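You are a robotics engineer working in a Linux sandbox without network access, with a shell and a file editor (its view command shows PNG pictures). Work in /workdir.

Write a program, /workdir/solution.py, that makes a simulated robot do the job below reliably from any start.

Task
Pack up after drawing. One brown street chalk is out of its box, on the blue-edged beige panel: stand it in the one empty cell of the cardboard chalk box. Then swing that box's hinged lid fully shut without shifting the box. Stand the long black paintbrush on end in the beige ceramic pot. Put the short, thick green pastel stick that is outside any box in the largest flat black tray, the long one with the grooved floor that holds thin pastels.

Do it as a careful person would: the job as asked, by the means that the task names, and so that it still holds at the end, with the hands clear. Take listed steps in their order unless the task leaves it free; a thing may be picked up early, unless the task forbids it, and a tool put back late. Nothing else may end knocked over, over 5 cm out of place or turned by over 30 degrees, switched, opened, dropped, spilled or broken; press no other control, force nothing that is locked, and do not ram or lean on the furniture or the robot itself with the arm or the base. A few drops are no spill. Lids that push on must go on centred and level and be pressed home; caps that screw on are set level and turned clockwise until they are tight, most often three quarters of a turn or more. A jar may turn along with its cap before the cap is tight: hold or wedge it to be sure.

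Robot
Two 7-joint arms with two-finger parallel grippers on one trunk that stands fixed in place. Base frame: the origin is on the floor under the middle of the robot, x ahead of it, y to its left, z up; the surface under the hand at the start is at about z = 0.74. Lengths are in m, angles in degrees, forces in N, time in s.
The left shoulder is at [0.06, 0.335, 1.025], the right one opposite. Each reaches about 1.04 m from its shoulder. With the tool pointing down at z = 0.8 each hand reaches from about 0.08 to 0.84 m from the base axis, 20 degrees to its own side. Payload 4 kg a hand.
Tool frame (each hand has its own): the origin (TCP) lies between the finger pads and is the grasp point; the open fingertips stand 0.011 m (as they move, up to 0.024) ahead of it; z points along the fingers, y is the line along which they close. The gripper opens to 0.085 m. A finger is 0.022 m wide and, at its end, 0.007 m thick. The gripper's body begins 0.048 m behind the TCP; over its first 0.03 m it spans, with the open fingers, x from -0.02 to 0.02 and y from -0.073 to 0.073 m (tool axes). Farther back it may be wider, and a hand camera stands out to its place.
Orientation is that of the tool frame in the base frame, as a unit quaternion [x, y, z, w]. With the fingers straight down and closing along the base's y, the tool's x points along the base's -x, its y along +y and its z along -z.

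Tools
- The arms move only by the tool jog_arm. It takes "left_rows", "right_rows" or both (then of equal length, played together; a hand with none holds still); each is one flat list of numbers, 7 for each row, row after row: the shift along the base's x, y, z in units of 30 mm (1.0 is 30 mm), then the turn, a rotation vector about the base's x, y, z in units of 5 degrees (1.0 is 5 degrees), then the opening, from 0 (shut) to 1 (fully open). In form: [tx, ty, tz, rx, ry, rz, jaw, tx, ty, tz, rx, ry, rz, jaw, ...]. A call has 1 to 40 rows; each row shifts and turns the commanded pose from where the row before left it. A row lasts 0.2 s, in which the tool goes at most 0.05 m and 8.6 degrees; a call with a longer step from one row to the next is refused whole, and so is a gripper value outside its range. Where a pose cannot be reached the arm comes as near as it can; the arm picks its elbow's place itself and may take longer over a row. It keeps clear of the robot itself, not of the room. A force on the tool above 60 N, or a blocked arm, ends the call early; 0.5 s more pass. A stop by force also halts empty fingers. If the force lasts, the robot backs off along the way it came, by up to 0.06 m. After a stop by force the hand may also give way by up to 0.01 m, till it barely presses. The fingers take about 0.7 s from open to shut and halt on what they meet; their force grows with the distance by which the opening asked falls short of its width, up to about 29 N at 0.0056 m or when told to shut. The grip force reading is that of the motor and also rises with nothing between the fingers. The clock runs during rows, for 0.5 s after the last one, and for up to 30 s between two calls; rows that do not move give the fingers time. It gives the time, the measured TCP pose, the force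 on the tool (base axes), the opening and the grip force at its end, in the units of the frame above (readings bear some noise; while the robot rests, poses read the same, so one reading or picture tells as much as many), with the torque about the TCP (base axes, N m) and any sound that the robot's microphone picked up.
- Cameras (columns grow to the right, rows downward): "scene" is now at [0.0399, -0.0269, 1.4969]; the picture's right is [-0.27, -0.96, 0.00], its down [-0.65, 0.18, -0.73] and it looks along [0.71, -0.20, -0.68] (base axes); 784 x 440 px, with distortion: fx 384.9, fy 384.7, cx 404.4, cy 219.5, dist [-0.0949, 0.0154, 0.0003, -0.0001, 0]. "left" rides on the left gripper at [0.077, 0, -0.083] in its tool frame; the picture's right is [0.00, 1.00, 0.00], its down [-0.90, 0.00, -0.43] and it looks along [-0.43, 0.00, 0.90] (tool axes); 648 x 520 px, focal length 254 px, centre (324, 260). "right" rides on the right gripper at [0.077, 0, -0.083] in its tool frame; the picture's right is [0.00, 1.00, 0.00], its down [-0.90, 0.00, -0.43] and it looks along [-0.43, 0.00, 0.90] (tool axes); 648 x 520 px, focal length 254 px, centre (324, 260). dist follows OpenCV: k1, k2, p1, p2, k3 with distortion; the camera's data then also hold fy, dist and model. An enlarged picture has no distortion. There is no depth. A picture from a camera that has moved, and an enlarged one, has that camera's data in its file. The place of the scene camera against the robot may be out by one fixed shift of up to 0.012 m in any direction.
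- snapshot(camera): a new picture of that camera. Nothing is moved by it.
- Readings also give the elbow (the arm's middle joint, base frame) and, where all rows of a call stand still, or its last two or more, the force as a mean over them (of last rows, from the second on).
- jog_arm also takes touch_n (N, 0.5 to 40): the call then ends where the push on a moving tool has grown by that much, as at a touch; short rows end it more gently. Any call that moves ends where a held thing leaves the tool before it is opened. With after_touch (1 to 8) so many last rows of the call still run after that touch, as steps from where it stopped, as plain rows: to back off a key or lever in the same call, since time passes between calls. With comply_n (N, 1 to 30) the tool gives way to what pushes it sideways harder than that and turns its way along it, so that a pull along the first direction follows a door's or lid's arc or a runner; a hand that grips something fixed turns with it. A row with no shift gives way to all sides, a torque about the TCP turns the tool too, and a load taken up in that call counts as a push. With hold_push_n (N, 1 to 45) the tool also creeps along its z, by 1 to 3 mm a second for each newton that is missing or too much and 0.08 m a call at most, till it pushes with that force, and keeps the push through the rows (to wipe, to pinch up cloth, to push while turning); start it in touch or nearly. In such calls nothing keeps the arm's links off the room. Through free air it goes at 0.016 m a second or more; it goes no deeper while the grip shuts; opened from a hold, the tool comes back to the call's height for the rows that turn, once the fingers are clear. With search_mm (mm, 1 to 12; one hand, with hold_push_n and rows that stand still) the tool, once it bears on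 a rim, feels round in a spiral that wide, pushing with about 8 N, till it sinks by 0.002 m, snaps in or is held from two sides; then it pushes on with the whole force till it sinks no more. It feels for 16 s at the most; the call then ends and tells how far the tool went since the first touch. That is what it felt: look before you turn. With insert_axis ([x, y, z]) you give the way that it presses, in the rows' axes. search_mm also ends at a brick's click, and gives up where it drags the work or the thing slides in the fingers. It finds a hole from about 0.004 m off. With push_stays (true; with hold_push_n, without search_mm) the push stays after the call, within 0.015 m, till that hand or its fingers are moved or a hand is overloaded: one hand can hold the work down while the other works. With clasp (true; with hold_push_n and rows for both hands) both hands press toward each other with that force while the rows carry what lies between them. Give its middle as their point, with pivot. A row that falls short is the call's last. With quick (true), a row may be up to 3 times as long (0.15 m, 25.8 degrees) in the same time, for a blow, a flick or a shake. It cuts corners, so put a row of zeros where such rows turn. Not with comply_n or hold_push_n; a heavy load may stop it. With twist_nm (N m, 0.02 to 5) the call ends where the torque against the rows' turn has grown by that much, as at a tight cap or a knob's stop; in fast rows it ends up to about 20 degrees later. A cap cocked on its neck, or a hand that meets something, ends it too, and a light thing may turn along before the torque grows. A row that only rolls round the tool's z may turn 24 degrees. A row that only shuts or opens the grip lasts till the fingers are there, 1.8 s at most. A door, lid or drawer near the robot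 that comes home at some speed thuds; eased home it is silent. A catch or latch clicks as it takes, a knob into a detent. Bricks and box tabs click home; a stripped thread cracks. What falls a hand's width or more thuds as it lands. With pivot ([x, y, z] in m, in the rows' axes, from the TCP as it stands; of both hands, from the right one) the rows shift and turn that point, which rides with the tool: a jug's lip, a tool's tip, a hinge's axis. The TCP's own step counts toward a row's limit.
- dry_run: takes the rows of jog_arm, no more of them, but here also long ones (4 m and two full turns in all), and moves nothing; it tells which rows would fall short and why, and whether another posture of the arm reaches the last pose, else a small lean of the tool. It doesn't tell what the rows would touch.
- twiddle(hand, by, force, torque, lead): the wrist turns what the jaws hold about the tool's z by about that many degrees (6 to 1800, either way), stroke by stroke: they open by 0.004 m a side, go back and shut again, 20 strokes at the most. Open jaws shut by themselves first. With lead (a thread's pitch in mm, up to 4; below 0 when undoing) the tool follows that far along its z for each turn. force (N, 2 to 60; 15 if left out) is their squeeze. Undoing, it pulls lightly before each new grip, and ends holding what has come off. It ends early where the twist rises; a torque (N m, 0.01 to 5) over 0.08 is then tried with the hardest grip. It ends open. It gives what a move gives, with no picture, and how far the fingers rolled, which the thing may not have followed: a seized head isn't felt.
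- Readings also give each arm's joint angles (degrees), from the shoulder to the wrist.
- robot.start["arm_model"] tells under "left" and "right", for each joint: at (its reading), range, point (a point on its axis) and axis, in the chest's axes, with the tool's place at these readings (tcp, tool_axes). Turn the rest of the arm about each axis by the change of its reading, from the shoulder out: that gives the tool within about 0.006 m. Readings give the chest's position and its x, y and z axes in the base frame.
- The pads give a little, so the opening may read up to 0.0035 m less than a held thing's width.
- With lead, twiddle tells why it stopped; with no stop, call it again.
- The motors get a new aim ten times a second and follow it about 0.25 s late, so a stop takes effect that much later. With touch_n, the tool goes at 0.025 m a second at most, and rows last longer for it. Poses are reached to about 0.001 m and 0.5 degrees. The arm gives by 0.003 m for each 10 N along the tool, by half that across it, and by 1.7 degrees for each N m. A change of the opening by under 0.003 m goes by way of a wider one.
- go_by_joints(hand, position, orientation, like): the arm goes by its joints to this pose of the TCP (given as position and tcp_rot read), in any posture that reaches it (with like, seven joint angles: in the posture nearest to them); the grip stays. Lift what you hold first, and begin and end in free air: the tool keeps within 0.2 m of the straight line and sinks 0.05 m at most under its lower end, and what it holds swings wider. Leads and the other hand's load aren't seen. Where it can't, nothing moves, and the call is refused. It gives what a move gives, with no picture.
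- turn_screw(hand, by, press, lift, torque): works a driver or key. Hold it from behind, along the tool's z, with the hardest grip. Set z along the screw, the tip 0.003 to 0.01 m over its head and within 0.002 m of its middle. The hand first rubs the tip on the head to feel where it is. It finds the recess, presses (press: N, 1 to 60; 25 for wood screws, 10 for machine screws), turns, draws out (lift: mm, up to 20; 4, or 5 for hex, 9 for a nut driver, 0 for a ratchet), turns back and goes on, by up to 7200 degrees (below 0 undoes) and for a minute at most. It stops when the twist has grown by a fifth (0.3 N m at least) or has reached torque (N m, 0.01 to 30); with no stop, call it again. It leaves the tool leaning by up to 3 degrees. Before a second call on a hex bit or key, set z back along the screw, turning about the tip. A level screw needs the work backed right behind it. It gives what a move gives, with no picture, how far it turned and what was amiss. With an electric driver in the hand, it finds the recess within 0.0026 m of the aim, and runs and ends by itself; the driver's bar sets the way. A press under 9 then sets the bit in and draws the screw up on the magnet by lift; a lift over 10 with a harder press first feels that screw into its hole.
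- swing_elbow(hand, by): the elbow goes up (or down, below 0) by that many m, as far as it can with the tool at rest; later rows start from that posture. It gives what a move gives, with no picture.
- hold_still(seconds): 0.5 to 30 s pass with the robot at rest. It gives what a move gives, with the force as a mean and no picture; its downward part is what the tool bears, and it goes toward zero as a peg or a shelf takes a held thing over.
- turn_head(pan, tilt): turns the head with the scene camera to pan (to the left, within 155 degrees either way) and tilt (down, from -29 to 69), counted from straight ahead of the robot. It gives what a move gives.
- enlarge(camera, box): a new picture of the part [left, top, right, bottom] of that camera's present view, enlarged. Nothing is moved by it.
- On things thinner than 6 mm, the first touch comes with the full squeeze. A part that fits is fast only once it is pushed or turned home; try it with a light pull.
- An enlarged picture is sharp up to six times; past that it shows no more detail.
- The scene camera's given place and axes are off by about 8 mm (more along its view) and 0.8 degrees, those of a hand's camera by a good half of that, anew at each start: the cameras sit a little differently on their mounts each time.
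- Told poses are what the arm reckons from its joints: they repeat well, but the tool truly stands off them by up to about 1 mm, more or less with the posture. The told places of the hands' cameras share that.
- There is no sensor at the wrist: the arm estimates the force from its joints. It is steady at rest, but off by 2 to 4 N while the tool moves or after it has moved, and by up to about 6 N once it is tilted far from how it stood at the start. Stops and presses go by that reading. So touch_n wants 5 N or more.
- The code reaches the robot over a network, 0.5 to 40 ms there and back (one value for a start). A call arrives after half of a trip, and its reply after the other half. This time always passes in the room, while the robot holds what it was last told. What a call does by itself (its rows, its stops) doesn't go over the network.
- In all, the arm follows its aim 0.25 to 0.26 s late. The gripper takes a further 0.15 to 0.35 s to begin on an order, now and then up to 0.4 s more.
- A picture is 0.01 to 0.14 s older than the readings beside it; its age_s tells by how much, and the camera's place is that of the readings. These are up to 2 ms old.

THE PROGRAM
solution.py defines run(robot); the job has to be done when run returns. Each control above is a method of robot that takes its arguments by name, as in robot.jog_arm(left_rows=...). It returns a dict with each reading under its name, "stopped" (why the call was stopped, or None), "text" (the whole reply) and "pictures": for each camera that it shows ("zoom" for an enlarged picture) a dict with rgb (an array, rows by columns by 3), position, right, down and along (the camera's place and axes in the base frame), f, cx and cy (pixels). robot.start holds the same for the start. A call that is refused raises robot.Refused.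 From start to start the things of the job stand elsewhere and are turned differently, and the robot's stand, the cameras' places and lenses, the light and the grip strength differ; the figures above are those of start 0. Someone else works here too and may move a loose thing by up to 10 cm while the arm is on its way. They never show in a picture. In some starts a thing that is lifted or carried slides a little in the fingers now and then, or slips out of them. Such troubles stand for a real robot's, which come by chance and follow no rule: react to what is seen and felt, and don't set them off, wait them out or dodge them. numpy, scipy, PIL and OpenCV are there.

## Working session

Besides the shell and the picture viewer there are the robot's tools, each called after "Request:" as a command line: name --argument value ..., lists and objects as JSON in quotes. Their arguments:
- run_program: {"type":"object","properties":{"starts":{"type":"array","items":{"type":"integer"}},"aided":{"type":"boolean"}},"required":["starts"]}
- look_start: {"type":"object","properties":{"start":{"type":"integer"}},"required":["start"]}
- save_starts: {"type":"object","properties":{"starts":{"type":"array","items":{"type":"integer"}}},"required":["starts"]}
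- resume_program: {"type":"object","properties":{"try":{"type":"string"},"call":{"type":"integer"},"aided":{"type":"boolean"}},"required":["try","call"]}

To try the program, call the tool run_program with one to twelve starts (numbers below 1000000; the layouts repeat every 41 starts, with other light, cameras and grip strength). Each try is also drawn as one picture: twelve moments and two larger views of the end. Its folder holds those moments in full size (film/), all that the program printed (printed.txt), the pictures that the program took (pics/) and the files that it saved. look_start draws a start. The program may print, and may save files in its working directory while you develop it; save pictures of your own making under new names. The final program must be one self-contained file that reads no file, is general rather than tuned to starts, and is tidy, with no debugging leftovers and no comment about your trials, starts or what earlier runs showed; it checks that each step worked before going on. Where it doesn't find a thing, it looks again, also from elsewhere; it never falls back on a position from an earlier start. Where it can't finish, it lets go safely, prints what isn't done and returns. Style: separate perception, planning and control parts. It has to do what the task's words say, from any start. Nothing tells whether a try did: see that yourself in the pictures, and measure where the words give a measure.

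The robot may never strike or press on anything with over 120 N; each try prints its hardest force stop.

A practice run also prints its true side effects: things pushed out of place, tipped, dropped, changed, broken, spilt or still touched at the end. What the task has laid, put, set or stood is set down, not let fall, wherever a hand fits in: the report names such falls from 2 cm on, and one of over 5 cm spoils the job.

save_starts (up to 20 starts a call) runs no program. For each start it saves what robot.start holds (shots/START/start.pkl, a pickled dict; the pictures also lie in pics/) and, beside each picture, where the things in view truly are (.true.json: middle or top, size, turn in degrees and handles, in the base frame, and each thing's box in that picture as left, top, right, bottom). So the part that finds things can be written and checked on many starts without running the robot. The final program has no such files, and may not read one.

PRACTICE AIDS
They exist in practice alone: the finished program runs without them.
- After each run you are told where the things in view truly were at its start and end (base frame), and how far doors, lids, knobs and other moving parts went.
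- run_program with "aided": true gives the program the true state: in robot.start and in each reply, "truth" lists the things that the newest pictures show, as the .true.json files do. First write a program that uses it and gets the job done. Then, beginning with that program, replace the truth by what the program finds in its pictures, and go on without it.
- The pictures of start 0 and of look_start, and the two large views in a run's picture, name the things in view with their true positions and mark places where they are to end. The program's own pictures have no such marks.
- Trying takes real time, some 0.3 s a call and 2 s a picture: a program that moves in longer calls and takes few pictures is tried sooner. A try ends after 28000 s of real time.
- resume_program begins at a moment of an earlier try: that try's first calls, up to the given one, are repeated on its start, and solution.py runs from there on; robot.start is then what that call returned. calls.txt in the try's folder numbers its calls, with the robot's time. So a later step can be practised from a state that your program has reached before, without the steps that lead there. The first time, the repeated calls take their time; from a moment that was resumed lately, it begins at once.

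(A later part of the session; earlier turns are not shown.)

View /workdir/runs/045_start303/pics/246_zoom.png

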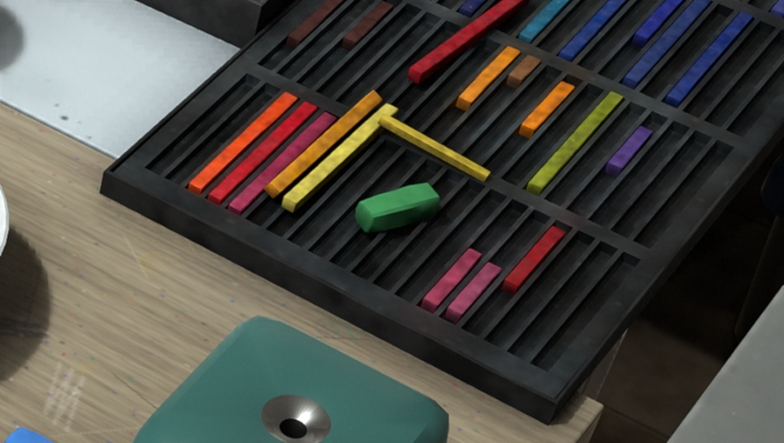

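Request:
run_program --starts '[312,313,314,315,316,317,318,319,320,321,322,323]' --aided false

```text
start 312: the program ran to its end; ended at 338 s after 168 calls; force stops 0; side effects: none; picture: runs/046_start312/film.png
truly, at the start (base frame, m): street chalk middle [0.969, 0.212, 0.761], turned -135.0 degrees; empty cell of the chalk box top [0.641, 0.178, 0.743], turned -135.0 degrees; chalk box lid middle [0.7, 0.078, 0.875], turned to 101.0 degrees (shut 0.0, open 112.0); bristle brush middle [0.679, -0.099, 0.746], turned -132.0 degrees; pencil pot middle [0.949, -0.184, 0.788], turned 41.0 degrees; soft half stick middle [0.59, -0.005, 0.747], turned -99.0 degrees; slotted pastel tray top [0.938, -0.541, 0.752], turned -135.0 degrees; electric pencil sharpener middle [0.601, -0.297, 0.801], turned -135.0 degrees; shavings tray middle [0.592, -0.288, 0.765], turned -135.0 degrees; street chalk middle [0.579, 0.116, 0.778], turned -149.0 degrees; soft half stick middle [0.686, -0.233, 0.747], turned -135.0 degrees; street chalk middle [0.6, 0.137, 0.778], turned -149.0 degrees; street chalk middle [0.621, 0.157, 0.778], turned -149.0 degrees; street chalk middle [0.599, 0.096, 0.778], turned -149.0 degrees; street chalk middle [0.62, 0.117, 0.778], turned -149.0 degrees; street chalk middle [0.641, 0.137, 0.778], turned -149.0 degrees
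truly, at the end (base frame, m): street chalk middle [0.641, 0.179, 0.778], turned -85.0 degrees; chalk box lid middle [0.649, 0.129, 0.816], turned to -0.0 degrees (shut 0.0, open 112.0); bristle brush middle [0.977, -0.179, 0.854], turned 8.0 degrees; pencil pot middle [0.949, -0.184, 0.788], turned 41.0 degrees; soft half stick middle [0.826, -0.43, 0.759], turned -150.0 degrees; slotted pastel tray top [0.938, -0.541, 0.752], turned -135.0 degrees
truly, parts that move: chalk box lid turns from 0 (shut) to 112 (open) degrees: 101 at the start, -0 to 101 on the way, -0 at the end; fixative spray trigger turns from 0 (shut) to 20 (open) degrees: -0 at the start, -0 to -0 on the way, -0 at the end

start 313: the program ran to its end; ended at 325 s after 160 calls; force stops 0; side effects: none; picture: runs/046_start313/film.png
truly, at the start (base frame, m): street chalk middle [0.969, 0.142, 0.761], turned -135.0 degrees; empty cell of the chalk box top [0.641, 0.107, 0.743], turned -135.0 degrees; chalk box lid middle [0.7, 0.008, 0.875], turned to 101.0 degrees (shut 0.0, open 112.0); bristle brush middle [0.679, -0.17, 0.746], turned -132.0 degrees; pencil pot middle [0.972, -0.368, 0.788], turned 18.0 degrees; soft half stick middle [0.436, -0.13, 0.747], turned 80.0 degrees; electric pencil sharpener middle [0.601, -0.368, 0.801], turned -135.0 degrees; shavings tray middle [0.592, -0.358, 0.765], turned -135.0 degrees; soft half stick middle [0.686, -0.304, 0.747], turned -135.0 degrees
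truly, at the end (base frame, m): street chalk middle [0.641, 0.108, 0.778], turned -84.0 degrees; empty cell of the chalk box top [0.642, 0.107, 0.743], turned -135.0 degrees; chalk box lid middle [0.649, 0.058, 0.816], turned to -0.0 degrees (shut 0.0, open 112.0); bristle brush middle [1.0, -0.369, 0.854], turned -6.0 degrees; pencil pot middle [0.972, -0.368, 0.788], turned 18.0 degrees; soft half stick middle [0.821, -0.499, 0.759], turned 15.0 degrees; slotted pastel tray top [0.938, -0.611, 0.752], turned -135.0 degrees
truly, parts that move: chalk box lid turns from 0 (shut) to 112 (open) degrees: 101 at the start, -0 to 101 on the way, -0 at the end; fixative spray trigger turns from 0 (shut) to 20 (open) degrees: -0 at the start, -0 to -0 on the way, -0 at the end

start 314: the program ran to its end; ended at 330 s after 160 calls; force stops 0; side effects: none; picture: runs/046_start314/film.png
truly, at the start (base frame, m): street chalk middle [0.969, 0.212, 0.761], turned -135.0 degrees; empty cell of the chalk box top [0.641, 0.178, 0.743], turned -135.0 degrees; chalk box lid middle [0.7, 0.078, 0.875], turned to 101.0 degrees (shut 0.0, open 112.0); bristle brush middle [0.679, -0.099, 0.746], turned -132.0 degrees; pencil pot middle [0.973, -0.175, 0.788], turned -62.0 degrees; soft half stick middle [0.559, 0.033, 0.747], turned -3.0 degrees; slotted pastel tray top [0.938, -0.541, 0.752], turned -135.0 degrees; street chalk middle [0.579, 0.116, 0.778], turned -149.0 degrees; street chalk middle [0.6, 0.136, 0.778], turned -149.0 degrees; electric pencil sharpener middle [0.601, -0.297, 0.801], turned -135.0 degrees; street chalk middle [0.599, 0.096, 0.778], turned -149.0 degrees; street chalk middle [0.621, 0.157, 0.778], turned -149.0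 degrees; street chalk middle [0.62, 0.116, 0.778], turned -149.0 degrees; street chalk middle [0.619, 0.076, 0.778], turned -149.0 degrees; street chalk middle [0.641, 0.137, 0.778], turned -149.0 degrees; street chalk middle [0.64, 0.097, 0.779], turned -149.0 degrees
truly, at the end (base frame, m): street chalk middle [0.641, 0.178, 0.778], turned -85.0 degrees; chalk box lid middle [0.649, 0.129, 0.816], turned to -0.0 degrees (shut 0.0, open 112.0); bristle brush middle [1.001, -0.166, 0.853], turned 26.0 degrees; pencil pot middle [0.973, -0.175, 0.788], turned -62.0 degrees; soft half stick middle [0.822, -0.427, 0.759], turned 0.0 degrees; slotted pastel tray top [0.938, -0.541, 0.752], turned -136.0 degrees
truly, parts that move: chalk box lid turns from 0 (shut) to 112 (open) degrees: 101 at the start, -0 to 101.1 on the way, -0 at the end; fixative spray trigger turns from 0 (shut) to 20 (open) degrees: -0 at the start, -0 to -0 on the way, -0 at the end

start 315: the program ran to its end; ended at 338 s after 164 calls; force stops 0; side effects: none; picture: runs/046_start315/film.png
truly, at the start (base frame, m): street chalk middle [1.004, 0.177, 0.761], turned -135.0 degrees; empty cell of the chalk box top [0.677, 0.143, 0.743], turned -135.0 degrees; chalk box lid middle [0.735, 0.043, 0.875], turned to 101.0 degrees (shut 0.0, open 112.0); bristle brush middle [0.689, -0.153, 0.746], turned -136.0 degrees; pencil pot middle [0.952, -0.266, 0.788], turned -105.0 degrees; soft half stick middle [0.612, -0.138, 0.747], turned 134.0 degrees; slotted pastel tray top [0.974, -0.576, 0.752], turned -135.0 degrees; electric pencil sharpener middle [0.636, -0.332, 0.801], turned -135.0 degrees; shavings tray middle [0.627, -0.323, 0.765], turned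 -135.0 degrees; street chalk middle [0.614, 0.08, 0.778], turned -149.0 degrees; street chalk middle [0.635, 0.101, 0.778], turned -149.0 degrees; street chalk middle [0.634, 0.06, 0.778], turned -149.0 degrees; street chalk middle [0.656, 0.122, 0.778], turned -149.0 degrees; street chalk middle [0.655, 0.081, 0.778], turned -149.0 degrees; street chalk middle [0.676, 0.102, 0.778], turned -149.0 degrees; street chalk middle [0.654, 0.041, 0.778], turned -149.0 degrees
truly, at the end (base frame, m): street chalk middle [0.676, 0.142, 0.778], turned -77.0 degrees; empty cell of the chalk box top [0.677, 0.143, 0.743], turned -135.0 degrees; chalk box lid middle [0.684, 0.094, 0.816], turned to -0.0 degrees (shut 0.0, open 112.0); bristle brush middle [0.98, -0.263, 0.854], turned 8.0 degrees; pencil pot middle [0.952, -0.266, 0.788], turned -105.0 degrees; soft half stick middle [0.859, -0.463, 0.759], turned 166.0 degrees; slotted pastel tray top [0.974, -0.576, 0.752], turned -135.0 degrees
truly, parts that move: chalk box lid turns from 0 (shut) to 112 (open) degrees: 101 at the start, -0 to 101.1 on the way, -0 at the end; fixative spray trigger turns from 0 (shut) to 20 (open) degrees: -0 at the start, -0 to -0 on the way, -0 at the end

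start 316: the program ran to its end; ended at 322 s after 159 calls; force stops 0; side effects: none; picture: runs/046_start316/film.png
truly, at the start (base frame, m): street chalk middle [0.969, 0.212, 0.761], turned -135.0 degrees; empty cell of the chalk box top [0.641, 0.178, 0.743], turned -135.0 degrees; chalk box lid middle [0.7, 0.078, 0.875], turned to 101.0 degrees (shut 0.0, open 112.0); bristle brush middle [0.679, -0.099, 0.746], turned -132.0 degrees; pencil pot middle [0.962, -0.237, 0.788], turned 138.0 degrees; soft half stick middle [0.527, 0.076, 0.747], turned 96.0 degrees; slotted pastel tray top [0.938, -0.541, 0.752], turned -135.0 degrees; electric pencil sharpener middle [0.601, -0.297, 0.801], turned -135.0 degrees; shavings tray middle [0.592, -0.288, 0.765], turned -135.0 degrees; street chalk middle [0.579, 0.116, 0.778], turned -149.0 degrees; street chalk middle [0.6, 0.137, 0.778], turned -149.0 degrees; street chalk middle [0.599, 0.096, 0.778], turned -149.0 degrees; street chalk middle [0.621, 0.157, 0.778], turned -149.0 degrees; street chalk middle [0.62, 0.117, 0.778], turned -149.0 degrees; street chalk middle [0.641, 0.137, 0.778], turned -149.0 degrees; soft half stick middle [0.686, -0.233, 0.747], turned -135.0 degrees
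truly, at the end (base frame, m): street chalk middle [0.64, 0.178, 0.778], turned -82.0 degrees; chalk box lid middle [0.649, 0.129, 0.816], turned to -0.0 degrees (shut 0.0, open 112.0); bristle brush middle [0.991, -0.232, 0.854], turned 13.0 degrees; pencil pot middle [0.962, -0.237, 0.788], turned 138.0 degrees; soft half stick middle [0.82, -0.428, 0.759], turned 105.0 degrees; slotted pastel tray top [0.938, -0.541, 0.752], turned -135.0 degrees
truly, parts that move: chalk box lid turns from 0 (shut) to 112 (open) degrees: 101 at the start, -0 to 101.1 on the way, -0 at the end; fixative spray trigger turns from 0 (shut) to 20 (open) degrees: -0 at the start, -0 to -0 on the way, -0 at the end

start 317: the program ran to its end; ended at 770 s after 361 calls; force stops 0; side effects: none; picture: runs/046_start317/film.png
truly, at the start (base frame, m): street chalk middle [0.969, 0.212, 0.761], turned -135.0 degrees; empty cell of the chalk box top [0.641, 0.178, 0.743], turned -135.0 degrees; chalk box lid middle [0.7, 0.078, 0.875], turned to 101.0 degrees (shut 0.0, open 112.0); bristle brush middle [0.679, -0.099, 0.746], turned -132.0 degrees; pencil pot middle [0.937, -0.259, 0.788], turned 155.0 degrees; soft half stick middle [0.489, 0.088, 0.747], turned 8.0 degrees; slotted pastel tray top [0.938, -0.541, 0.752], turned -135.0 degrees; electric pencil sharpener middle [0.601, -0.297, 0.801], turned -135.0 degrees; shavings tray middle [0.592, -0.288, 0.765], turned -135.0 degrees; street chalk middle [0.639, 0.056, 0.778], turned -149.0 degrees; street chalk middle [0.619, 0.076, 0.778], turned -149.0 degrees; sanding paddle middle [0.659, -0.037, 0.743], turned -132.0 degrees; street chalk middle [0.599, 0.096, 0.778], turned -149.0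 degrees; soft half stick middle [0.686, -0.233, 0.747], turned -135.0 degrees; street chalk middle [0.579, 0.116, 0.778], turned -149.0 degrees
truly, at the end (base frame, m): street chalk middle [0.641, 0.178, 0.778], turned -90.0 degrees; chalk box lid middle [0.649, 0.129, 0.816], turned to -0.0 degrees (shut 0.0, open 112.0); bristle brush middle [0.725, -0.038, 0.746], turned -138.0 degrees; pencil pot middle [0.937, -0.259, 0.788], turned 155.0 degrees; soft half stick middle [0.821, -0.426, 0.759], turned 15.0 degrees; slotted pastel tray top [0.938, -0.541, 0.752], turned -135.0 degrees
truly, parts that move: chalk box lid turns from 0 (shut) to 112 (open) degrees: 101 at the start, -0 to 101 on the way, -0 at the end; fixative spray trigger turns from 0 (shut) to 20 (open) degrees: -0 at the start, -0 to -0 on the way, -0 at the end
stand the brush in the pot: the brush is no longer where it was seen
stand the brush in the pot: the pot and the brush's foot aren't both seen
stand the brush in the pot: the pot and the brush's foot aren't both seen
stand the brush in the pot: the pot and the brush's foot aren't both seen
stand the brush in the pot: the pot and the brush's foot aren't both seen
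Not done: stand the brush in the pot

start 318: the program ran to its end; ended at 345 s after 176 calls; force stops 0; side effects: none; picture: runs/046_start318/film.png
truly, at the start (base frame, m): street chalk middle [0.969, 0.212, 0.761], turned -135.0 degrees; empty cell of the chalk box top [0.641, 0.178, 0.743], turned -135.0 degrees; chalk box lid middle [0.7, 0.078, 0.875], turned to 101.0 degrees (shut 0.0, open 112.0); bristle brush middle [0.679, -0.099, 0.746], turned -132.0 degrees; pencil pot middle [0.961, -0.245, 0.788], turned -120.0 degrees; soft half stick middle [0.513, 0.106, 0.747], turned -95.0 degrees; slotted pastel tray top [0.938, -0.541, 0.752], turned -135.0 degrees; electric pencil sharpener middle [0.601, -0.297, 0.801], turned -135.0 degrees; street chalk middle [0.579, 0.116, 0.778], turned -149.0 degrees; street chalk middle [0.6, 0.137, 0.778], turned -149.0 degrees; street chalk middle [0.621, 0.157, 0.778], turned -149.0 degrees; street chalk middle [0.599, 0.096, 0.778], turned -149.0 degrees; street chalk middle [0.62, 0.117, 0.778], turned -149.0 degrees; street chalk middle [0.641, 0.137, 0.778], turned -149.0 degrees; shavings tray middle [0.592, -0.288, 0.765], turned -135.0 degrees; street chalk middle [0.619, 0.076, 0.778], turned -149.0 degrees
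truly, at the end (base frame, m): street chalk middle [0.641, 0.179, 0.778], turned -70.0 degrees; chalk box lid middle [0.649, 0.129, 0.816], turned to -0.0 degrees (shut 0.0, open 112.0); bristle brush middle [0.989, -0.243, 0.839], turned 7.0 degrees; pencil pot middle [0.961, -0.245, 0.788], turned -120.0 degrees; soft half stick middle [0.822, -0.427, 0.759], turned -90.0 degrees; slotted pastel tray top [0.938, -0.541, 0.752], turned -135.0 degrees
truly, parts that move: chalk box lid turns from 0 (shut) to 112 (open) degrees: 101 at the start, -0 to 101 on the way, -0 at the end; fixative spray trigger turns from 0 (shut) to 20 (open) degrees: -0 at the start, -0 to -0 on the way, -0 at the end

start 319: the program ran to its end; ended at 327 s after 162 calls; force stops 0; side effects: none; picture: runs/046_start319/film.png
truly, at the start (base frame, m): street chalk middle [0.969, 0.212, 0.761], turned -135.0 degrees; empty cell of the chalk box top [0.641, 0.178, 0.743], turned -135.0 degrees; chalk box lid middle [0.7, 0.078, 0.875], turned to 101.0 degrees (shut 0.0, open 112.0); bristle brush middle [0.679, -0.099, 0.746], turned -132.0 degrees; pencil pot middle [0.978, -0.192, 0.788], turned -129.0 degrees; soft half stick middle [0.438, 0.015, 0.747], turned -13.0 degrees; slotted pastel tray top [0.938, -0.541, 0.752], turned -135.0 degrees; electric pencil sharpener middle [0.601, -0.297, 0.801], turned -135.0 degrees; shavings tray middle [0.592, -0.288, 0.765], turned -135.0 degrees; street chalk middle [0.579, 0.116, 0.778], turned -149.0 degrees; street chalk middle [0.6, 0.136, 0.778], turned -149.0 degrees; street chalk middle [0.621, 0.157, 0.778], turned -149.0 degrees; street chalk middle [0.599, 0.096, 0.778], turned -149.0 degrees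; street chalk middle [0.62, 0.116, 0.778], turned -149.0 degrees
truly, at the end (base frame, m): street chalk middle [0.641, 0.178, 0.778], turned -70.0 degrees; chalk box lid middle [0.649, 0.129, 0.816], turned to -0.0 degrees (shut 0.0, open 112.0); bristle brush middle [1.006, -0.188, 0.854], turned -1.0 degrees; pencil pot middle [0.978, -0.192, 0.788], turned -129.0 degrees; soft half stick middle [0.822, -0.429, 0.759], turned -150.0 degrees; slotted pastel tray top [0.938, -0.541, 0.752], turned -135.0 degrees
truly, parts that move: chalk box lid turns from 0 (shut) to 112 (open) degrees: 101 at the start, -0 to 101.1 on the way, -0 at the end; fixative spray trigger turns from 0 (shut) to 20 (open) degrees: -0 at the start, -0 to -0 on the way, -0 at the end

start 320: the program ran to its end; ended at 323 s after 159 calls; force stops 0; side effects: none; picture: runs/046_start320/film.png
truly, at the start (base frame, m): street chalk middle [0.969, 0.212, 0.761], turned -135.0 degrees; empty cell of the chalk box top [0.641, 0.178, 0.743], turned -135.0 degrees; chalk box lid middle [0.7, 0.078, 0.875], turned to 101.0 degrees (shut 0.0, open 112.0); bristle brush middle [0.505, -0.122, 0.746], turned -1.0 degrees; pencil pot middle [0.988, -0.281, 0.788], turned 12.0 degrees; soft half stick middle [0.395, -0.004, 0.747], turned -93.0 degrees; slotted pastel tray top [0.938, -0.541, 0.752], turned -135.0 degrees; electric pencil sharpener middle [0.601, -0.297, 0.801], turned -135.0 degrees; street chalk middle [0.579, 0.116, 0.778], turned -149.0 degrees; street chalk middle [0.6, 0.136, 0.778], turned -149.0 degrees; street chalk middle [0.599, 0.096, 0.778], turned -149.0 degrees; street chalk middle [0.621, 0.157, 0.778], turned -149.0 degrees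; street chalk middle [0.62, 0.116, 0.778], turned -149.0 degrees; street chalk middle [0.619, 0.076, 0.778], turned -149.0 degrees; street chalk middle [0.641, 0.137, 0.778], turned -149.0 degrees; street chalk middle [0.64, 0.097, 0.779], turned -149.0 degrees
truly, at the end (base frame, m): street chalk middle [0.641, 0.178, 0.778], turned -84.0 degrees; chalk box lid middle [0.649, 0.129, 0.816], turned to -0.0 degrees (shut 0.0, open 112.0); bristle brush middle [1.016, -0.287, 0.853], turned -15.0 degrees; pencil pot middle [0.988, -0.281, 0.788], turned 12.0 degrees; soft half stick middle [0.823, -0.429, 0.759], turned -150.0 degrees; slotted pastel tray top [0.938, -0.541, 0.752], turned -136.0 degrees
truly, parts that move: chalk box lid turns from 0 (shut) to 112 (open) degrees: 101 at the start, -0 to 101.1 on the way, -0 at the end; fixative spray trigger turns from 0 (shut) to 20 (open) degrees: -0 at the start, -0 to -0 on the way, -0 at the end

start 321: the program ran to its end; ended at 343 s after 177 calls; force stops 0; side effects: none; picture: runs/046_start321/film.png
truly, at the start (base frame, m): street chalk middle [0.969, 0.212, 0.761], turned -135.0 degrees; empty cell of the chalk box top [0.641, 0.178, 0.743], turned -135.0 degrees; chalk box lid middle [0.7, 0.078, 0.875], turned to 101.0 degrees (shut 0.0, open 112.0); bristle brush middle [0.607, -0.157, 0.746], turned 49.0 degrees; pencil pot middle [0.938, -0.097, 0.788], turned -135.0 degrees; soft half stick middle [0.506, -0.132, 0.747], turned -158.0 degrees; slotted pastel tray top [0.938, -0.541, 0.752], turned -135.0 degrees; street chalk middle [0.579, 0.116, 0.778], turned -149.0 degrees; street chalk middle [0.6, 0.137, 0.778], turned -149.0 degrees; street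 chalk middle [0.599, 0.096, 0.778], turned -149.0 degrees; street chalk middle [0.621, 0.157, 0.778], turned -149.0 degrees; street chalk middle [0.62, 0.117, 0.778], turned -149.0 degrees; street chalk middle [0.619, 0.076, 0.778], turned -149.0 degrees; street chalk middle [0.641, 0.137, 0.778], turned -149.0 degrees; street chalk middle [0.64, 0.097, 0.779], turned -149.0 degrees; street chalk middle [0.661, 0.158, 0.778], turned -149.0 degrees
truly, at the end (base frame, m): street chalk middle [0.64, 0.178, 0.778], turned -92.0 degrees; chalk box lid middle [0.649, 0.129, 0.816], turned to -0.0 degrees (shut 0.0, open 112.0); bristle brush middle [0.964, -0.082, 0.853], turned 30.0 degrees; pencil pot middle [0.938, -0.097, 0.788], turned -135.0 degrees; soft half stick middle [0.821, -0.427, 0.759], turned -149.0 degrees; slotted pastel tray top [0.938, -0.541, 0.752], turned -135.0 degrees
truly, parts that move: chalk box lid turns from 0 (shut) to 112 (open) degrees: 101 at the start, -0 to 101 on the way, -0 at the end; fixative spray trigger turns from 0 (shut) to 20 (open) degrees: -0 at the start, -0 to -0 on the way, -0 at the end

start 322: the program ran to its end; ended at 324 s after 164 calls; force stops 0; side effects: none; picture: runs/046_start322/film.png
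truly, at the start (base frame, m): street chalk middle [0.969, 0.212, 0.761], turned -135.0 degrees; empty cell of the chalk box top [0.641, 0.178, 0.743], turned -135.0 degrees; chalk box lid middle [0.7, 0.078, 0.875], turned to 101.0 degrees (shut 0.0, open 112.0); bristle brush middle [0.679, -0.099, 0.746], turned -132.0 degrees; pencil pot middle [0.977, -0.175, 0.788], turned 28.0 degrees; soft half stick middle [0.495, 0.18, 0.747], turned 13.0 degrees; slotted pastel tray top [0.938, -0.541, 0.752], turned -135.0 degrees; street chalk middle [0.579, 0.116, 0.778], turned -149.0 degrees; street chalk middle [0.6, 0.137, 0.778], turned -149.0 degrees; street chalk middle [0.599, 0.096, 0.778], turned -149.0 degrees; street chalk middle [0.621, 0.157, 0.778], turned -149.0 degrees; street chalk middle [0.62, 0.117, 0.778], turned -149.0 degrees; street chalk middle [0.641, 0.137, 0.778], turned -149.0 degrees; street chalk middle [0.619, 0.076, 0.778], turned -149.0 degrees; street chalk middle [0.64, 0.097, 0.779], turned -149.0 degrees; street chalk middle [0.662, 0.199, 0.778], turned -149.0 degrees
truly, at the end (base frame, m): street chalk middle [0.641, 0.178, 0.778], turned -89.0 degrees; chalk box lid middle [0.649, 0.129, 0.816], turned to -0.0 degrees (shut 0.0, open 112.0); bristle brush middle [1.005, -0.17, 0.854], turned 11.0 degrees; pencil pot middle [0.977, -0.175, 0.788], turned 28.0 degrees; soft half stick middle [0.819, -0.427, 0.759], turned -90.0 degrees; slotted pastel tray top [0.938, -0.541, 0.752], turned -135.0 degrees
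truly, parts that move: chalk box lid turns from 0 (shut) to 112 (open) degrees: 101 at the start, -0 to 101.1 on the way, -0 at the end; fixative spray trigger turns from 0 (shut) to 20 (open) degrees: -0 at the start, -0 to -0 on the way, -0 at the end

start 323: the program ran to its end; ended at 393 s after 201 calls; force stops 0; side effects: none; picture: runs/046_start323/film.png
truly, at the start (base frame, m): street chalk middle [0.969, 0.212, 0.761], turned -135.0 degrees; empty cell of the chalk box top [0.641, 0.178, 0.743], turned -135.0 degrees; chalk box lid middle [0.7, 0.078, 0.875], turned to 101.0 degrees (shut 0.0, open 112.0); bristle brush middle [0.679, -0.099, 0.746], turned -132.0 degrees; pencil pot middle [0.962, -0.104, 0.788], turned 126.0 degrees; soft half stick middle [0.571, 0.19, 0.747], turned 7.0 degrees; slotted pastel tray top [0.938, -0.541, 0.752], turned -135.0 degrees; electric pencil sharpener middle [0.601, -0.297, 0.801], turned -135.0 degrees; shavings tray middle [0.592, -0.288, 0.765], turned -135.0 degrees; soft half stick middle [0.686, -0.233, 0.747], turned -135.0 degrees; sanding paddle middle [0.659, -0.037, 0.743], turned -132.0 degrees; street chalk middle [0.579, 0.116, 0.778], turned -149.0 degrees; street chalk middle [0.6, 0.136, 0.778], turned -149.0 degrees; street chalk middle [0.621, 0.157, 0.778], turned -149.0 degrees; street chalk middle [0.599, 0.096, 0.778], turned -149.0 degrees; street chalk middle [0.639, 0.056, 0.778], turned -149.0 degrees
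truly, at the end (base frame, m): street chalk middle [0.642, 0.178, 0.778], turned -68.0 degrees; chalk box lid middle [0.649, 0.129, 0.816], turned to -0.0 degrees (shut 0.0, open 112.0); bristle brush middle [0.99, -0.097, 0.854], turned 17.0 degrees; pencil pot middle [0.962, -0.104, 0.788], turned 126.0 degrees; soft half stick middle [0.822, -0.426, 0.759], turned 0.0 degrees; slotted pastel tray top [0.938, -0.541, 0.752], turned -136.0 degrees
truly, parts that move: chalk box lid turns from 0 (shut) to 112 (open) degrees: 101 at the start, -0 to 101 on the way, -0 at the end; fixative spray trigger turns from 0 (shut) to 20 (open) degrees: -0 at the start, -0 to -0 on the way, -0 at the end
```

```bash
cd /workdir/runs/046_start317; ls pics | grep png | tr '\n' ' '; echo; grep -n "enlarge\|snapshot" calls.txt | sed -n 28,60p | tr '\n' ';'; cat /workdir/dev/pm.py; cat /workdir/dev/src/23_rods.py
```

```text
000_left.png 000_right.png 000_scene.png 006_scene.png 007_scene.png 008_scene.png 009_zoom.png 010_scene.png 011_zoom.png 016_left.png 023_zoom.png 024_zoom.png 031_left.png 037_left.png 041_left.png 044_left.png 056_left.png 064_left.png 067_left.png 071_left.png 077_zoom.png 078_zoom.png 081_zoom.png 082_zoom.png 099_scene.png 100_zoom.png 113_scene.png 114_zoom.png 115_scene.png 116_zoom.png 117_scene.png 118_zoom.png 119_zoom.png 124_right.png 129_zoom.png 130_zoom.png 138_right.png 141_right.png 145_scene.png 146_zoom.png 147_scene.png 148_zoom.png 149_scene.png 150_zoom.png 151_zoom.png 157_zoom.png 158_zoom.png 164_right.png 168_right.png 173_right.png 179_right.png 192_scene.png 193_scene.png 194_zoom.png 195_zoom.png 201_right.png 204_right.png 207_right.png 214_zoom.png 215_zoom.png 218_zoom.png 219_zoom.png 230_scene.png 231_zoom.png 232_scene.png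 233_zoom.png 234_scene.png 235_zoom.png 236_zoom.png 241_zoom.png 242_zoom.png 249_right.png 252_right.png 255_right.png 262_zoom.png 263_zoom.png 266_zoom.png 267_zoom.png 278_scene.png 279_zoom.png 280_scene.png 281_zoom.png 282_scene.png 283_zoom.png 284_zoom.png 289_zoom.png 290_zoom.png 297_right.png 300_right.png 303_right.png 309_zoom.png 310_zoom.png 314_zoom.png 315_zoom.png 326_scene.png 327_zoom.png 328_scene.png 329_zoom.png 330_scene.png 331_zoom.png 332_zoom.png 337_zoom.png 338_zoom.png 345_right.png 348_right.png 351_right.png 357_zoom.png 358_zoom.png 361_zoom.png 362_zoom.png 373_scene.png 374_zoom.png 375_scene.png 376_zoom.png 377_scene.png 378_zoom.png 379_zoom.png 380_zoom.png 381_zoom.png 382_zoom.png 387_right.png 390_right.png 393_right.png 404_scene.png 405_zoom.png 
94:94 204.5 s snapshot;95:95 208.0 s enlarge;96:96 209.0 s enlarge;100:100 216.8 s snapshot;105:105 226.5 s enlarge;106:106 226.6 s enlarge;112:112 242.7 s snapshot;115:115 246.1 s snapshot;118:118 263.5 s snapshot;119:119 264.2 s enlarge;120:120 264.3 s snapshot;121:121 264.6 s enlarge;122:122 264.7 s snapshot;123:123 268.6 s enlarge;124:124 269.8 s enlarge;129:129 279.2 s enlarge;130:130 279.3 s enlarge;136:136 291.0 s snapshot;139:139 294.5 s snapshot;144:144 305.0 s snapshot;149:149 314.4 s snapshot;160:160 350.7 s snapshot;161:161 351.6 s snapshot;162:162 355.4 s enlarge;163:163 356.3 s enlarge;168:168 374.1 s snapshot;171:171 377.4 s snapshot;174:174 381.4 s snapshot;180:180 398.2 s enlarge;181:181 398.4 s enlarge;184:184 401.7 s enlarge;185:185 401.9 s enlarge;195:195 435.6 s snapshot;import sys
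from PIL import Image, ImageDraw
cols,w=int(sys.argv[1]),int(sys.argv[2]); files=sys.argv[3:]
ims=[Image.open(f).convert('RGB') for f in files]
ims=[im.resize((w,round(im.height*w/im.width)),Image.LANCZOS) for im in ims]
h=max(im.height for im in ims)
M=Image.new('RGB',(cols*w,h*((len(ims)+cols-1)//cols)))
for i,(im,f) in enumerate(zip(ims,files)):
    ImageDraw.Draw(im).text((3,3),f.split('/')[-1],fill=(255,255,0)); M.paste(im,((i%cols)*w,(i//cols)*h))
M.save('/tmp/m.png')
# ======================================================================================
# Perception: things that lie flat
# ======================================================================================

def peaks(score, grid, spacing, least):
    """The (row, column) of the score's highest peaks above `least`, best first and `spacing` apart."""
    score = score.astype(np.float32)
    while score.max() > least:
        row, column = np.unravel_index(score.argmax(), score.shape)
        yield row, column
        cv2.circle(score, (int(column), int(row)), round(spacing / grid.cell), float(least), -1)


def match_stencil(layers, grid, headings):
    """How well a stencil fits at each cell of the grid, and at which of the headings.

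    Each layer is a flat image with its strips (weight, start, end, inner, outer): a strip runs from start to end
    along the stencil, from inner to outer on both sides of it, and adds the image's mean there times its weight.
    The layers' scores are multiplied, so all of them have to fit.
    """
    reach = max(np.hypot(max(-start, end), outer) for _, strips in layers for _, start, end, _, outer in strips)
    ticks = np.arange(-int(reach / grid.cell) - 1, int(reach / grid.cell) + 2) * grid.cell

    def within(values, low, high):
        return np.clip(np.minimum(values - low, high - values) / grid.cell + 0.5, 0, 1)

    best, best_heading = np.full(grid.shape, -np.inf), np.zeros(grid.shape)
    for heading in headings:
        cos, sin, _ = level(heading)
        along, across = cos * ticks + sin * ticks[:, None], abs(cos * ticks[:, None] - sin * ticks)
        score = 1.0
        for image, strips in layers:
            shapes = [(weight, within(along, start, end) * within(across, inner or -1.0, outer))
                      for weight, start, end, inner, outer in strips]
            kernel = sum(weight * shape / shape.sum() for weight, shape in shapes).astype(np.float32)
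            response = cv2.filter2D(image.astype(np.float32), -1, kernel, borderType=cv2.BORDER_CONSTANT)
            score = score * np.maximum(response, 0)
        best_heading[score > best] = heading
        best = np.maximum(best, score)
    return best, best_heading


def patch_layers(body, clear, length, width, gap):
    """A stencil for a patch of `body` that has `clear` beside it and beyond its ends."""
    end, side, border = length / 2, width / 2, gap + 0.007
    return [(body, [(1.0, -end, end, 0, side)]),
            (clear, [(1.0, -end, end, side + gap, side + border)]),
            (clear, [(0.5, end + gap, end + border, 0, side), (0.5, -end - border, -end - gap, 0, side)])]


def chalk_layers(view, grid, floor):
    tones = view.tones(view.flat(grid, floor + CHALK_RADIUS))
    brown = chalk_brown(*tones)
    return patch_layers(brown, ~brown * (0.6 + 0.4 * plain_ground(*tones)), CHALK_LENGTH, 2 * CHALK_RADIUS, 0.003)


def stick_layers(view, grid, floor):
    """Where the stick's outline at its top overlaps that at its foot, there is its footprint."""
    green = np.logical_and(*(view.painted(grid, floor + share * STICK_RADIUS, pastel_green) for share in (0.2, 1.8)))
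    return patch_layers(green, ~green, STICK_LENGTH, 2 * STICK_RADIUS, 0.001)


def brush_layers(view, grid, floor):
    """The handle is a thin dark line on plain ground, with tan bristles a little beyond its thick end."""
    colours = view.flat(grid, floor + BRUSH_RADIUS - 0.001)
    light, red, blue = view.tones(colours)
    ground = view.tones(cv2.morphologyEx(colours, cv2.MORPH_CLOSE, grid.disc(0.011)))
    tan = np.clip((red - blue) / 0.6, 0, 1)
    dark = np.clip((ground[0] - light) / 0.5, 0, 1) * plain_ground(*ground) * (1 - tan)
    thin_end = [(1.0, -0.108, -0.03, 0, 0.002), (-1.0, -0.108, -0.03, 0.009, 0.015), (-0.3, -0.125, -0.11, 0, 0.002)]
    thick_part = [(1.0, -0.03, 0.05, 0, 0.004), (-1.0, -0.03, 0.05, 0.012, 0.018)]
    bristles = [(1.0, 0.081, 0.106, 0, 0.002), (-0.4, 0.081, 0.106, 0.006, 0.01), (-0.6, 0.055, 0.079, 0, 0.002)]
    return [(dark, thin_end), (dark, thick_part), (tan, bristles)]


@dataclass
class Kind:
    """A kind of rod, and how it looks when it lies flat."""
    name: str
    length: float
    radius: float
    layers: object
    least_score: float

    @property
    def heading_step(self):
        return min(np.degrees(0.012 / self.length), 10)

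    def lying(self, place, heading, floor):
        return Rod(np.r_[place[:2], floor + self.radius], level(heading), self.length, self.radius)


CHALK = Kind("chalk", CHALK_LENGTH, CHALK_RADIUS, chalk_layers, 0.4)
BRUSH = Kind("brush", BRUSH_LENGTH, BRUSH_RADIUS, brush_layers, 0.2)
STICK = Kind("stick", STICK_LENGTH, STICK_RADIUS, stick_layers, 0.4)


def lying_candidates(view, kind, grid, floor, allowed=True):
    """Rough guesses at a rod of this kind that lies on allowed cells of the grid, the likeliest first."""
    score, headings = match_stencil(kind.layers(view, grid, floor)[:2], grid, np.arange(0, 180, kind.heading_step))
    return [kind.lying(grid.point(column, row, floor), headings[row, column], floor)
            for row, column in itertools.islice(peaks(score * allowed, grid, kind.length / 2, kind.least_score / 2), 4)]


def measure_lying(view, kind, guess, within=np.inf):
    """The rod near a rough guess, or None if the picture shows no such thing there."""
    floor = guess.foot_z
    grid = Grid.around(guess.centre, 0.8 * kind.length + 0.02, 0.0004 + kind.length / 300)
    headings = heading_of(guess.axis) + np.linspace(-1, 1, 11) * kind.heading_step
    if kind is BRUSH:
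        headings = np.r_[headings, headings + 180]
    score, headings = match_stencil(kind.layers(view, grid, floor), grid, headings)
    near = np.linalg.norm(grid.points(guess.centre[2]) - guess.centre, axis=-1) < within
    for row, column in peaks(score * near, grid, kind.length, kind.least_score):
        return kind.lying(grid.point(column, row, floor), headings[row, column], floor)
    return None


def brush_end_shows(view, brush):
    """Whether the handle or the bristles are seen where they should be; the hand may hide the rest."""
    ends = (replace(BRUSH, layers=lambda *place, end=end: [brush_layers(*place)[end]], least_score=0.35)
            for end in (0, -1))
    return any(measure_lying(view, end, brush, 0.012) for end in ends)


def measure_held_brush(view, tool, held):
    """The brush in the tool's frame, turned between the pads as its tapered end shows; None if that isn't seen.

    The right turn has upright edges along both sides of the handle, and none near its line past the end.
    """
    millimetre = 0.001 / view.pixel_size(tool.apply(held.at(BRUSH_FOOT)))
    image = np.sqrt(view.rgb + np.float32(8))
    sharp, soft = (cv2.GaussianBlur(image, (0, 0), blur * millimetre) for blur in (0.3, 1.2))
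    across, down = ((np.gradient(sharp - soft, axis=axis) ** 2).mean(2) * millimetre ** 2 for axis in (1, 0))
    upright = across / (across + 2 * down + 0.2 ** 2)
    nearby = cv2.blur(upright, (round(7 * millimetre), 1))
    pivot = held.at(-held.centre[0] / held.axis[0])
    turns = [turn([0, pitch, yaw]) for pitch in np.arange(-30, 30, 0.4) for yaw in np.arange(-2, 2, 0.1)]
    palm_row = view.project(tool.apply(PALM_EDGE))[1]

    def mean_along(image, start, end, side):
        stations = np.arange(start, end, 0.002)
        line = held.at(BRUSH_FOOT + stations) + np.outer(side * (0.0011 + 0.037 * stations), [0, 1, 0])
        pixels = view.project(tool.apply((line - pivot) @ np.transpose(turns, (0, 2, 1)) + pivot))
        return np.where(pixels[..., 1] < palm_row, sample_pixels(image, pixels), 0.25).mean(1)

    ending = mean_along(nearby, 0, 0.016, 0) - mean_along(nearby, -0.016, -0.001, 0)
    sides = (mean_along(upright, 0, 0.06, 1) + mean_along(upright, 0, 0.06, -1)) / 2
    R = turns[(ending + sides).argmax()]
    return held.carried(Pose(pivot - R @ pivot, R)) if (ending + sides).max() > 1.0 else None


def measure_chalk(view, guess):
    """Fits the lying chalk's silhouette from close by; its size in the picture tells what it lies on."""
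    seen, share = fit_chalk([view], guess, [0.01] * 3 + [0.01, 0.01, 6], (0.005, 0.003, 0.002, 0.0012, 0.001))
    if share < 0.5:
        return None
    return CHALK.lying(seen.centre, heading_of(seen.axis), min((DESK_Z, PANEL_Z), key=lambda z: abs(seen.foot_z - z)))
```

View /workdir/runs/046_start317/film.png

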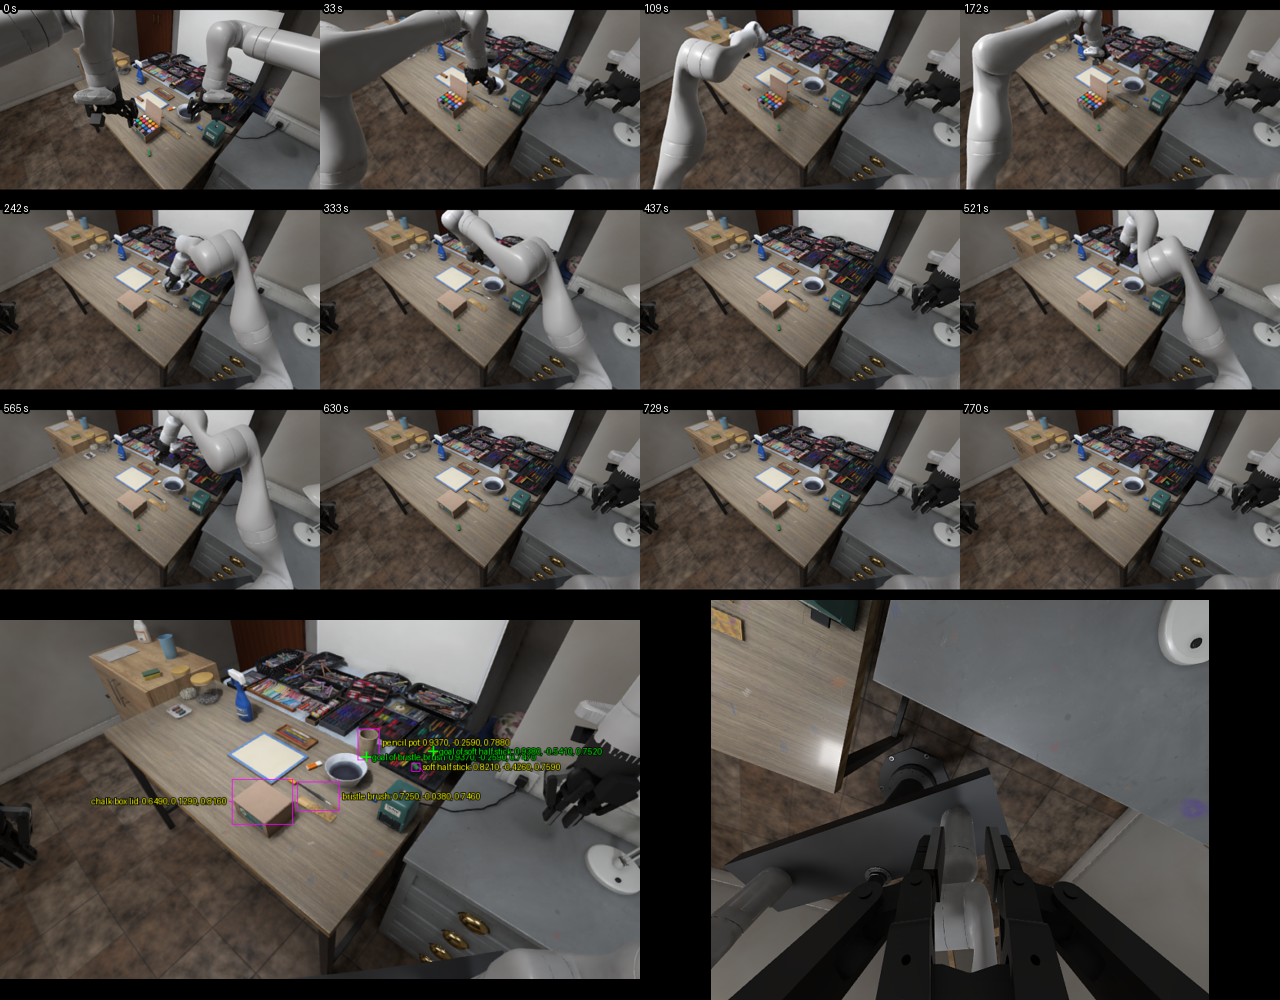

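```bash
cd /workdir/runs/046_start317/pics; python3 /workdir/dev/pm.py 4 390 214_zoom.png 215_zoom.png 218_zoom.png 219_zoom.png 262_zoom.png 263_zoom.png 266_zoom.png 267_zoom.png 357_zoom.png 358_zoom.png 361_zoom.png 362_zoom.png; cat 215_zoom.json; cat /workdir/dev/src/24_desk.py
```

```text
{"position": [0.0381, -0.0104, 1.489], "right": [-0.1095, -0.994, 0.0], "down": [-0.7313, 0.0805, -0.6773], "along": [0.6733, -0.0741, -0.7357], "f": 2090.2, "cx": 118.2, "cy": 684.9, "age_s": 0.03}# ======================================================================================
# Perception: the desk and what stands on it
# ======================================================================================

DESK_GRID = Grid.over(*WORK_AREA, 0.002)


def largest_blob(mask):
    labels, _ = ndimage.label(mask)
    return labels == 1 + np.bincount(labels.ravel(), minlength=2)[1:].argmax()


def convex_cover(mask):
    cover = np.zeros(mask.shape, np.uint8)
    if mask.any():
        cv2.fillConvexPoly(cover, cv2.convexHull(cv2.findNonZero(mask.astype(np.uint8))), 1)
    return cover > 0


def room_in(mask, grid):
    """How far each cell of a mask is from the nearest cell outside it."""
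    return ndimage.distance_transform_edt(np.pad(mask, 1))[1:-1, 1:-1] * grid.cell


def share_around(mask, grid, reach):
    return cv2.GaussianBlur(mask.astype(np.float32), (0, 0), reach / grid.cell)


def bare_desk(view):
    """The cells of the desk grid where the wood is seen, or only a stain on it."""
    wood = cv2.medianBlur(view.painted(DESK_GRID, DESK_Z, desk_wood).astype(np.uint8), 5) > 0
    labels, _ = ndimage.label(~wood)
    stain = np.bincount(labels.ravel())[labels] * DESK_GRID.cell ** 2 < 0.015 ** 2
    return (wood | stain) & convex_cover(largest_blob(wood))


def open_ground(view):
    """The cells of the desk grid round which most of what is seen is the bare desk or the panel."""
    plain = view.painted(DESK_GRID, DESK_Z, plain_ground) & convex_cover(bare_desk(view))
    return share_around(plain, DESK_GRID, 0.02) > 0.4


def floor_under(view, point):
    """The desk's height if there is wood round the point, else the panel's."""
    return DESK_Z if view.painted(Grid.around(point, 0.045, 0.002), DESK_Z, desk_wood).mean() > 0.4 else PANEL_Z


def beside_box(view, box, grid, z):
    """The cells of the grid that the box and its lid don't hide."""
    if box is None:
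        return np.ones(grid.shape, bool)
    corners = box.corners(0.004)
    lid = box.lid_point(np.array([-0.52, 0.52]) * BOX_WIDTH, LID_LENGTH, box.lid_angle)
    outline = view.project(np.vstack([corners, corners - UP * (BOX_RIM_Z - DESK_Z), lid]))
    free = np.ones(view.rgb.shape[:2], np.uint8)
    cv2.fillConvexPoly(free, cv2.convexHull(np.rint(np.clip(outline, -3000, 3000)).astype(np.int32)), 0)
    return view.sample(grid.points(z), free) > 0


def find_pot(view, grid):
    """The middle of the pot's rim: two rings, one in the other, round a beige inside. None if it isn't seen."""
    colours = view.flat(grid, POT_RIM_Z)
    field = edge_field(colours)
    disc = grid.disc(POT_BORE - 0.004).astype(np.float32)
    beige = cv2.filter2D(pot_beige(*view.tones(colours)).astype(np.float32), -1, disc / disc.sum())
    rings = (ring_response(field, POT_RADIUS / grid.cell) + ring_response(field, POT_BORE / grid.cell)) / 2
    return best_place(rings * np.minimum(2 * beige, 1), grid, POT_RIM_Z, 0.48)


def best_place(score, grid, z, least):
    return next((grid.point(column, row, z) for row, column in peaks(score, grid, grid.cell, least)), None)


def black_in_pot(view, pot):
    """The share of the pot's mouth that something black covers."""
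    grid = Grid.around(pot, POT_BORE, 0.0005)
    mouth = np.linalg.norm(grid.points(pot[2]) - pot, axis=-1) < POT_BORE - 0.005
    return float(cv2.medianBlur(view.painted(grid, POT_RIM_Z, brush_black).astype(np.uint8), 5)[mouth].mean())


def find_bowl(view):
    """The middle of the water bowl's rim, or None."""
    rings = ring_response(edge_field(view.flat(DESK_GRID, BOWL_RIM_Z)), BOWL_RADIUS / DESK_GRID.cell)
    return best_place(rings, DESK_GRID, BOWL_RIM_Z, 0.58)


def find_sharpener(view):
    """The middle of the sharpener, or None. Where its outlines at its foot and at its top overlap, there it stands."""
    outlines = (view.painted(DESK_GRID, z, sharpener_teal) for z in (DESK_Z + 0.01, SHARPENER_TOP_Z - 0.007))
    masks = [cv2.morphologyEx(mask.astype(np.uint8), cv2.MORPH_OPEN, DESK_GRID.disc(0.002)) for mask in outlines]
    footprint = np.logical_and(*(convex_cover(largest_blob(mask)) for mask in masks))
    if footprint.sum() * DESK_GRID.cell ** 2 < 0.025 ** 2:
        return None
    return DESK_GRID.points(SHARPENER_TOP_Z)[footprint].mean(0)


def tray_candidates(view):
    """Places that are mostly black with some vivid colour among it, the likeliest first."""
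    black, coloured = (share_around(view.painted(DESK_GRID, TRAY_FLOOR_Z, paint), DESK_GRID, 0.035)
                       for paint in (tray_black, vivid))
    return [DESK_GRID.point(column, row, TRAY_FLOOR_Z)
            for row, column in peaks(black * np.minimum(coloured / 0.05, 1), DESK_GRID, 0.15, 0.45)]


@dataclass
class TraySpot:
    """An empty part of the tray's grooved floor."""
    middle: np.ndarray
    room: float
    groove_heading: float


def find_tray_spot(view, near):
    """The roomiest place near a point where a black floor shows close parallel grooves with nothing in them."""
    grid = Grid.around(near, 0.14, 0.001)
    light, red, blue = view.tones(view.flat(grid, TRAY_FLOOR_Z))
    black = cv2.medianBlur(tray_black(light, red, blue).astype(np.uint8), 5) > 0
    fine = cv2.GaussianBlur(light, (0, 0), 0.0007 / grid.cell) - cv2.GaussianBlur(light, (0, 0), 0.003 / grid.cell)
    field = (np.gradient(fine, axis=1) + 1j * np.gradient(fine, axis=0)) ** 2
    field *= black / (abs(field) + 1e-4)
    grain = np.angle(field.sum())
    parallel = share_around(np.real(field * np.exp(-1j * grain)), grid, 0.004)
    room = room_in(black & (parallel > 0.5), grid)
    row, column = np.unravel_index(share_around(room, grid, 0.005).argmax(), grid.shape)
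    return TraySpot(grid.point(column, row, TRAY_FLOOR_Z), room[row, column], np.degrees(grain) / 2 + 90)
```

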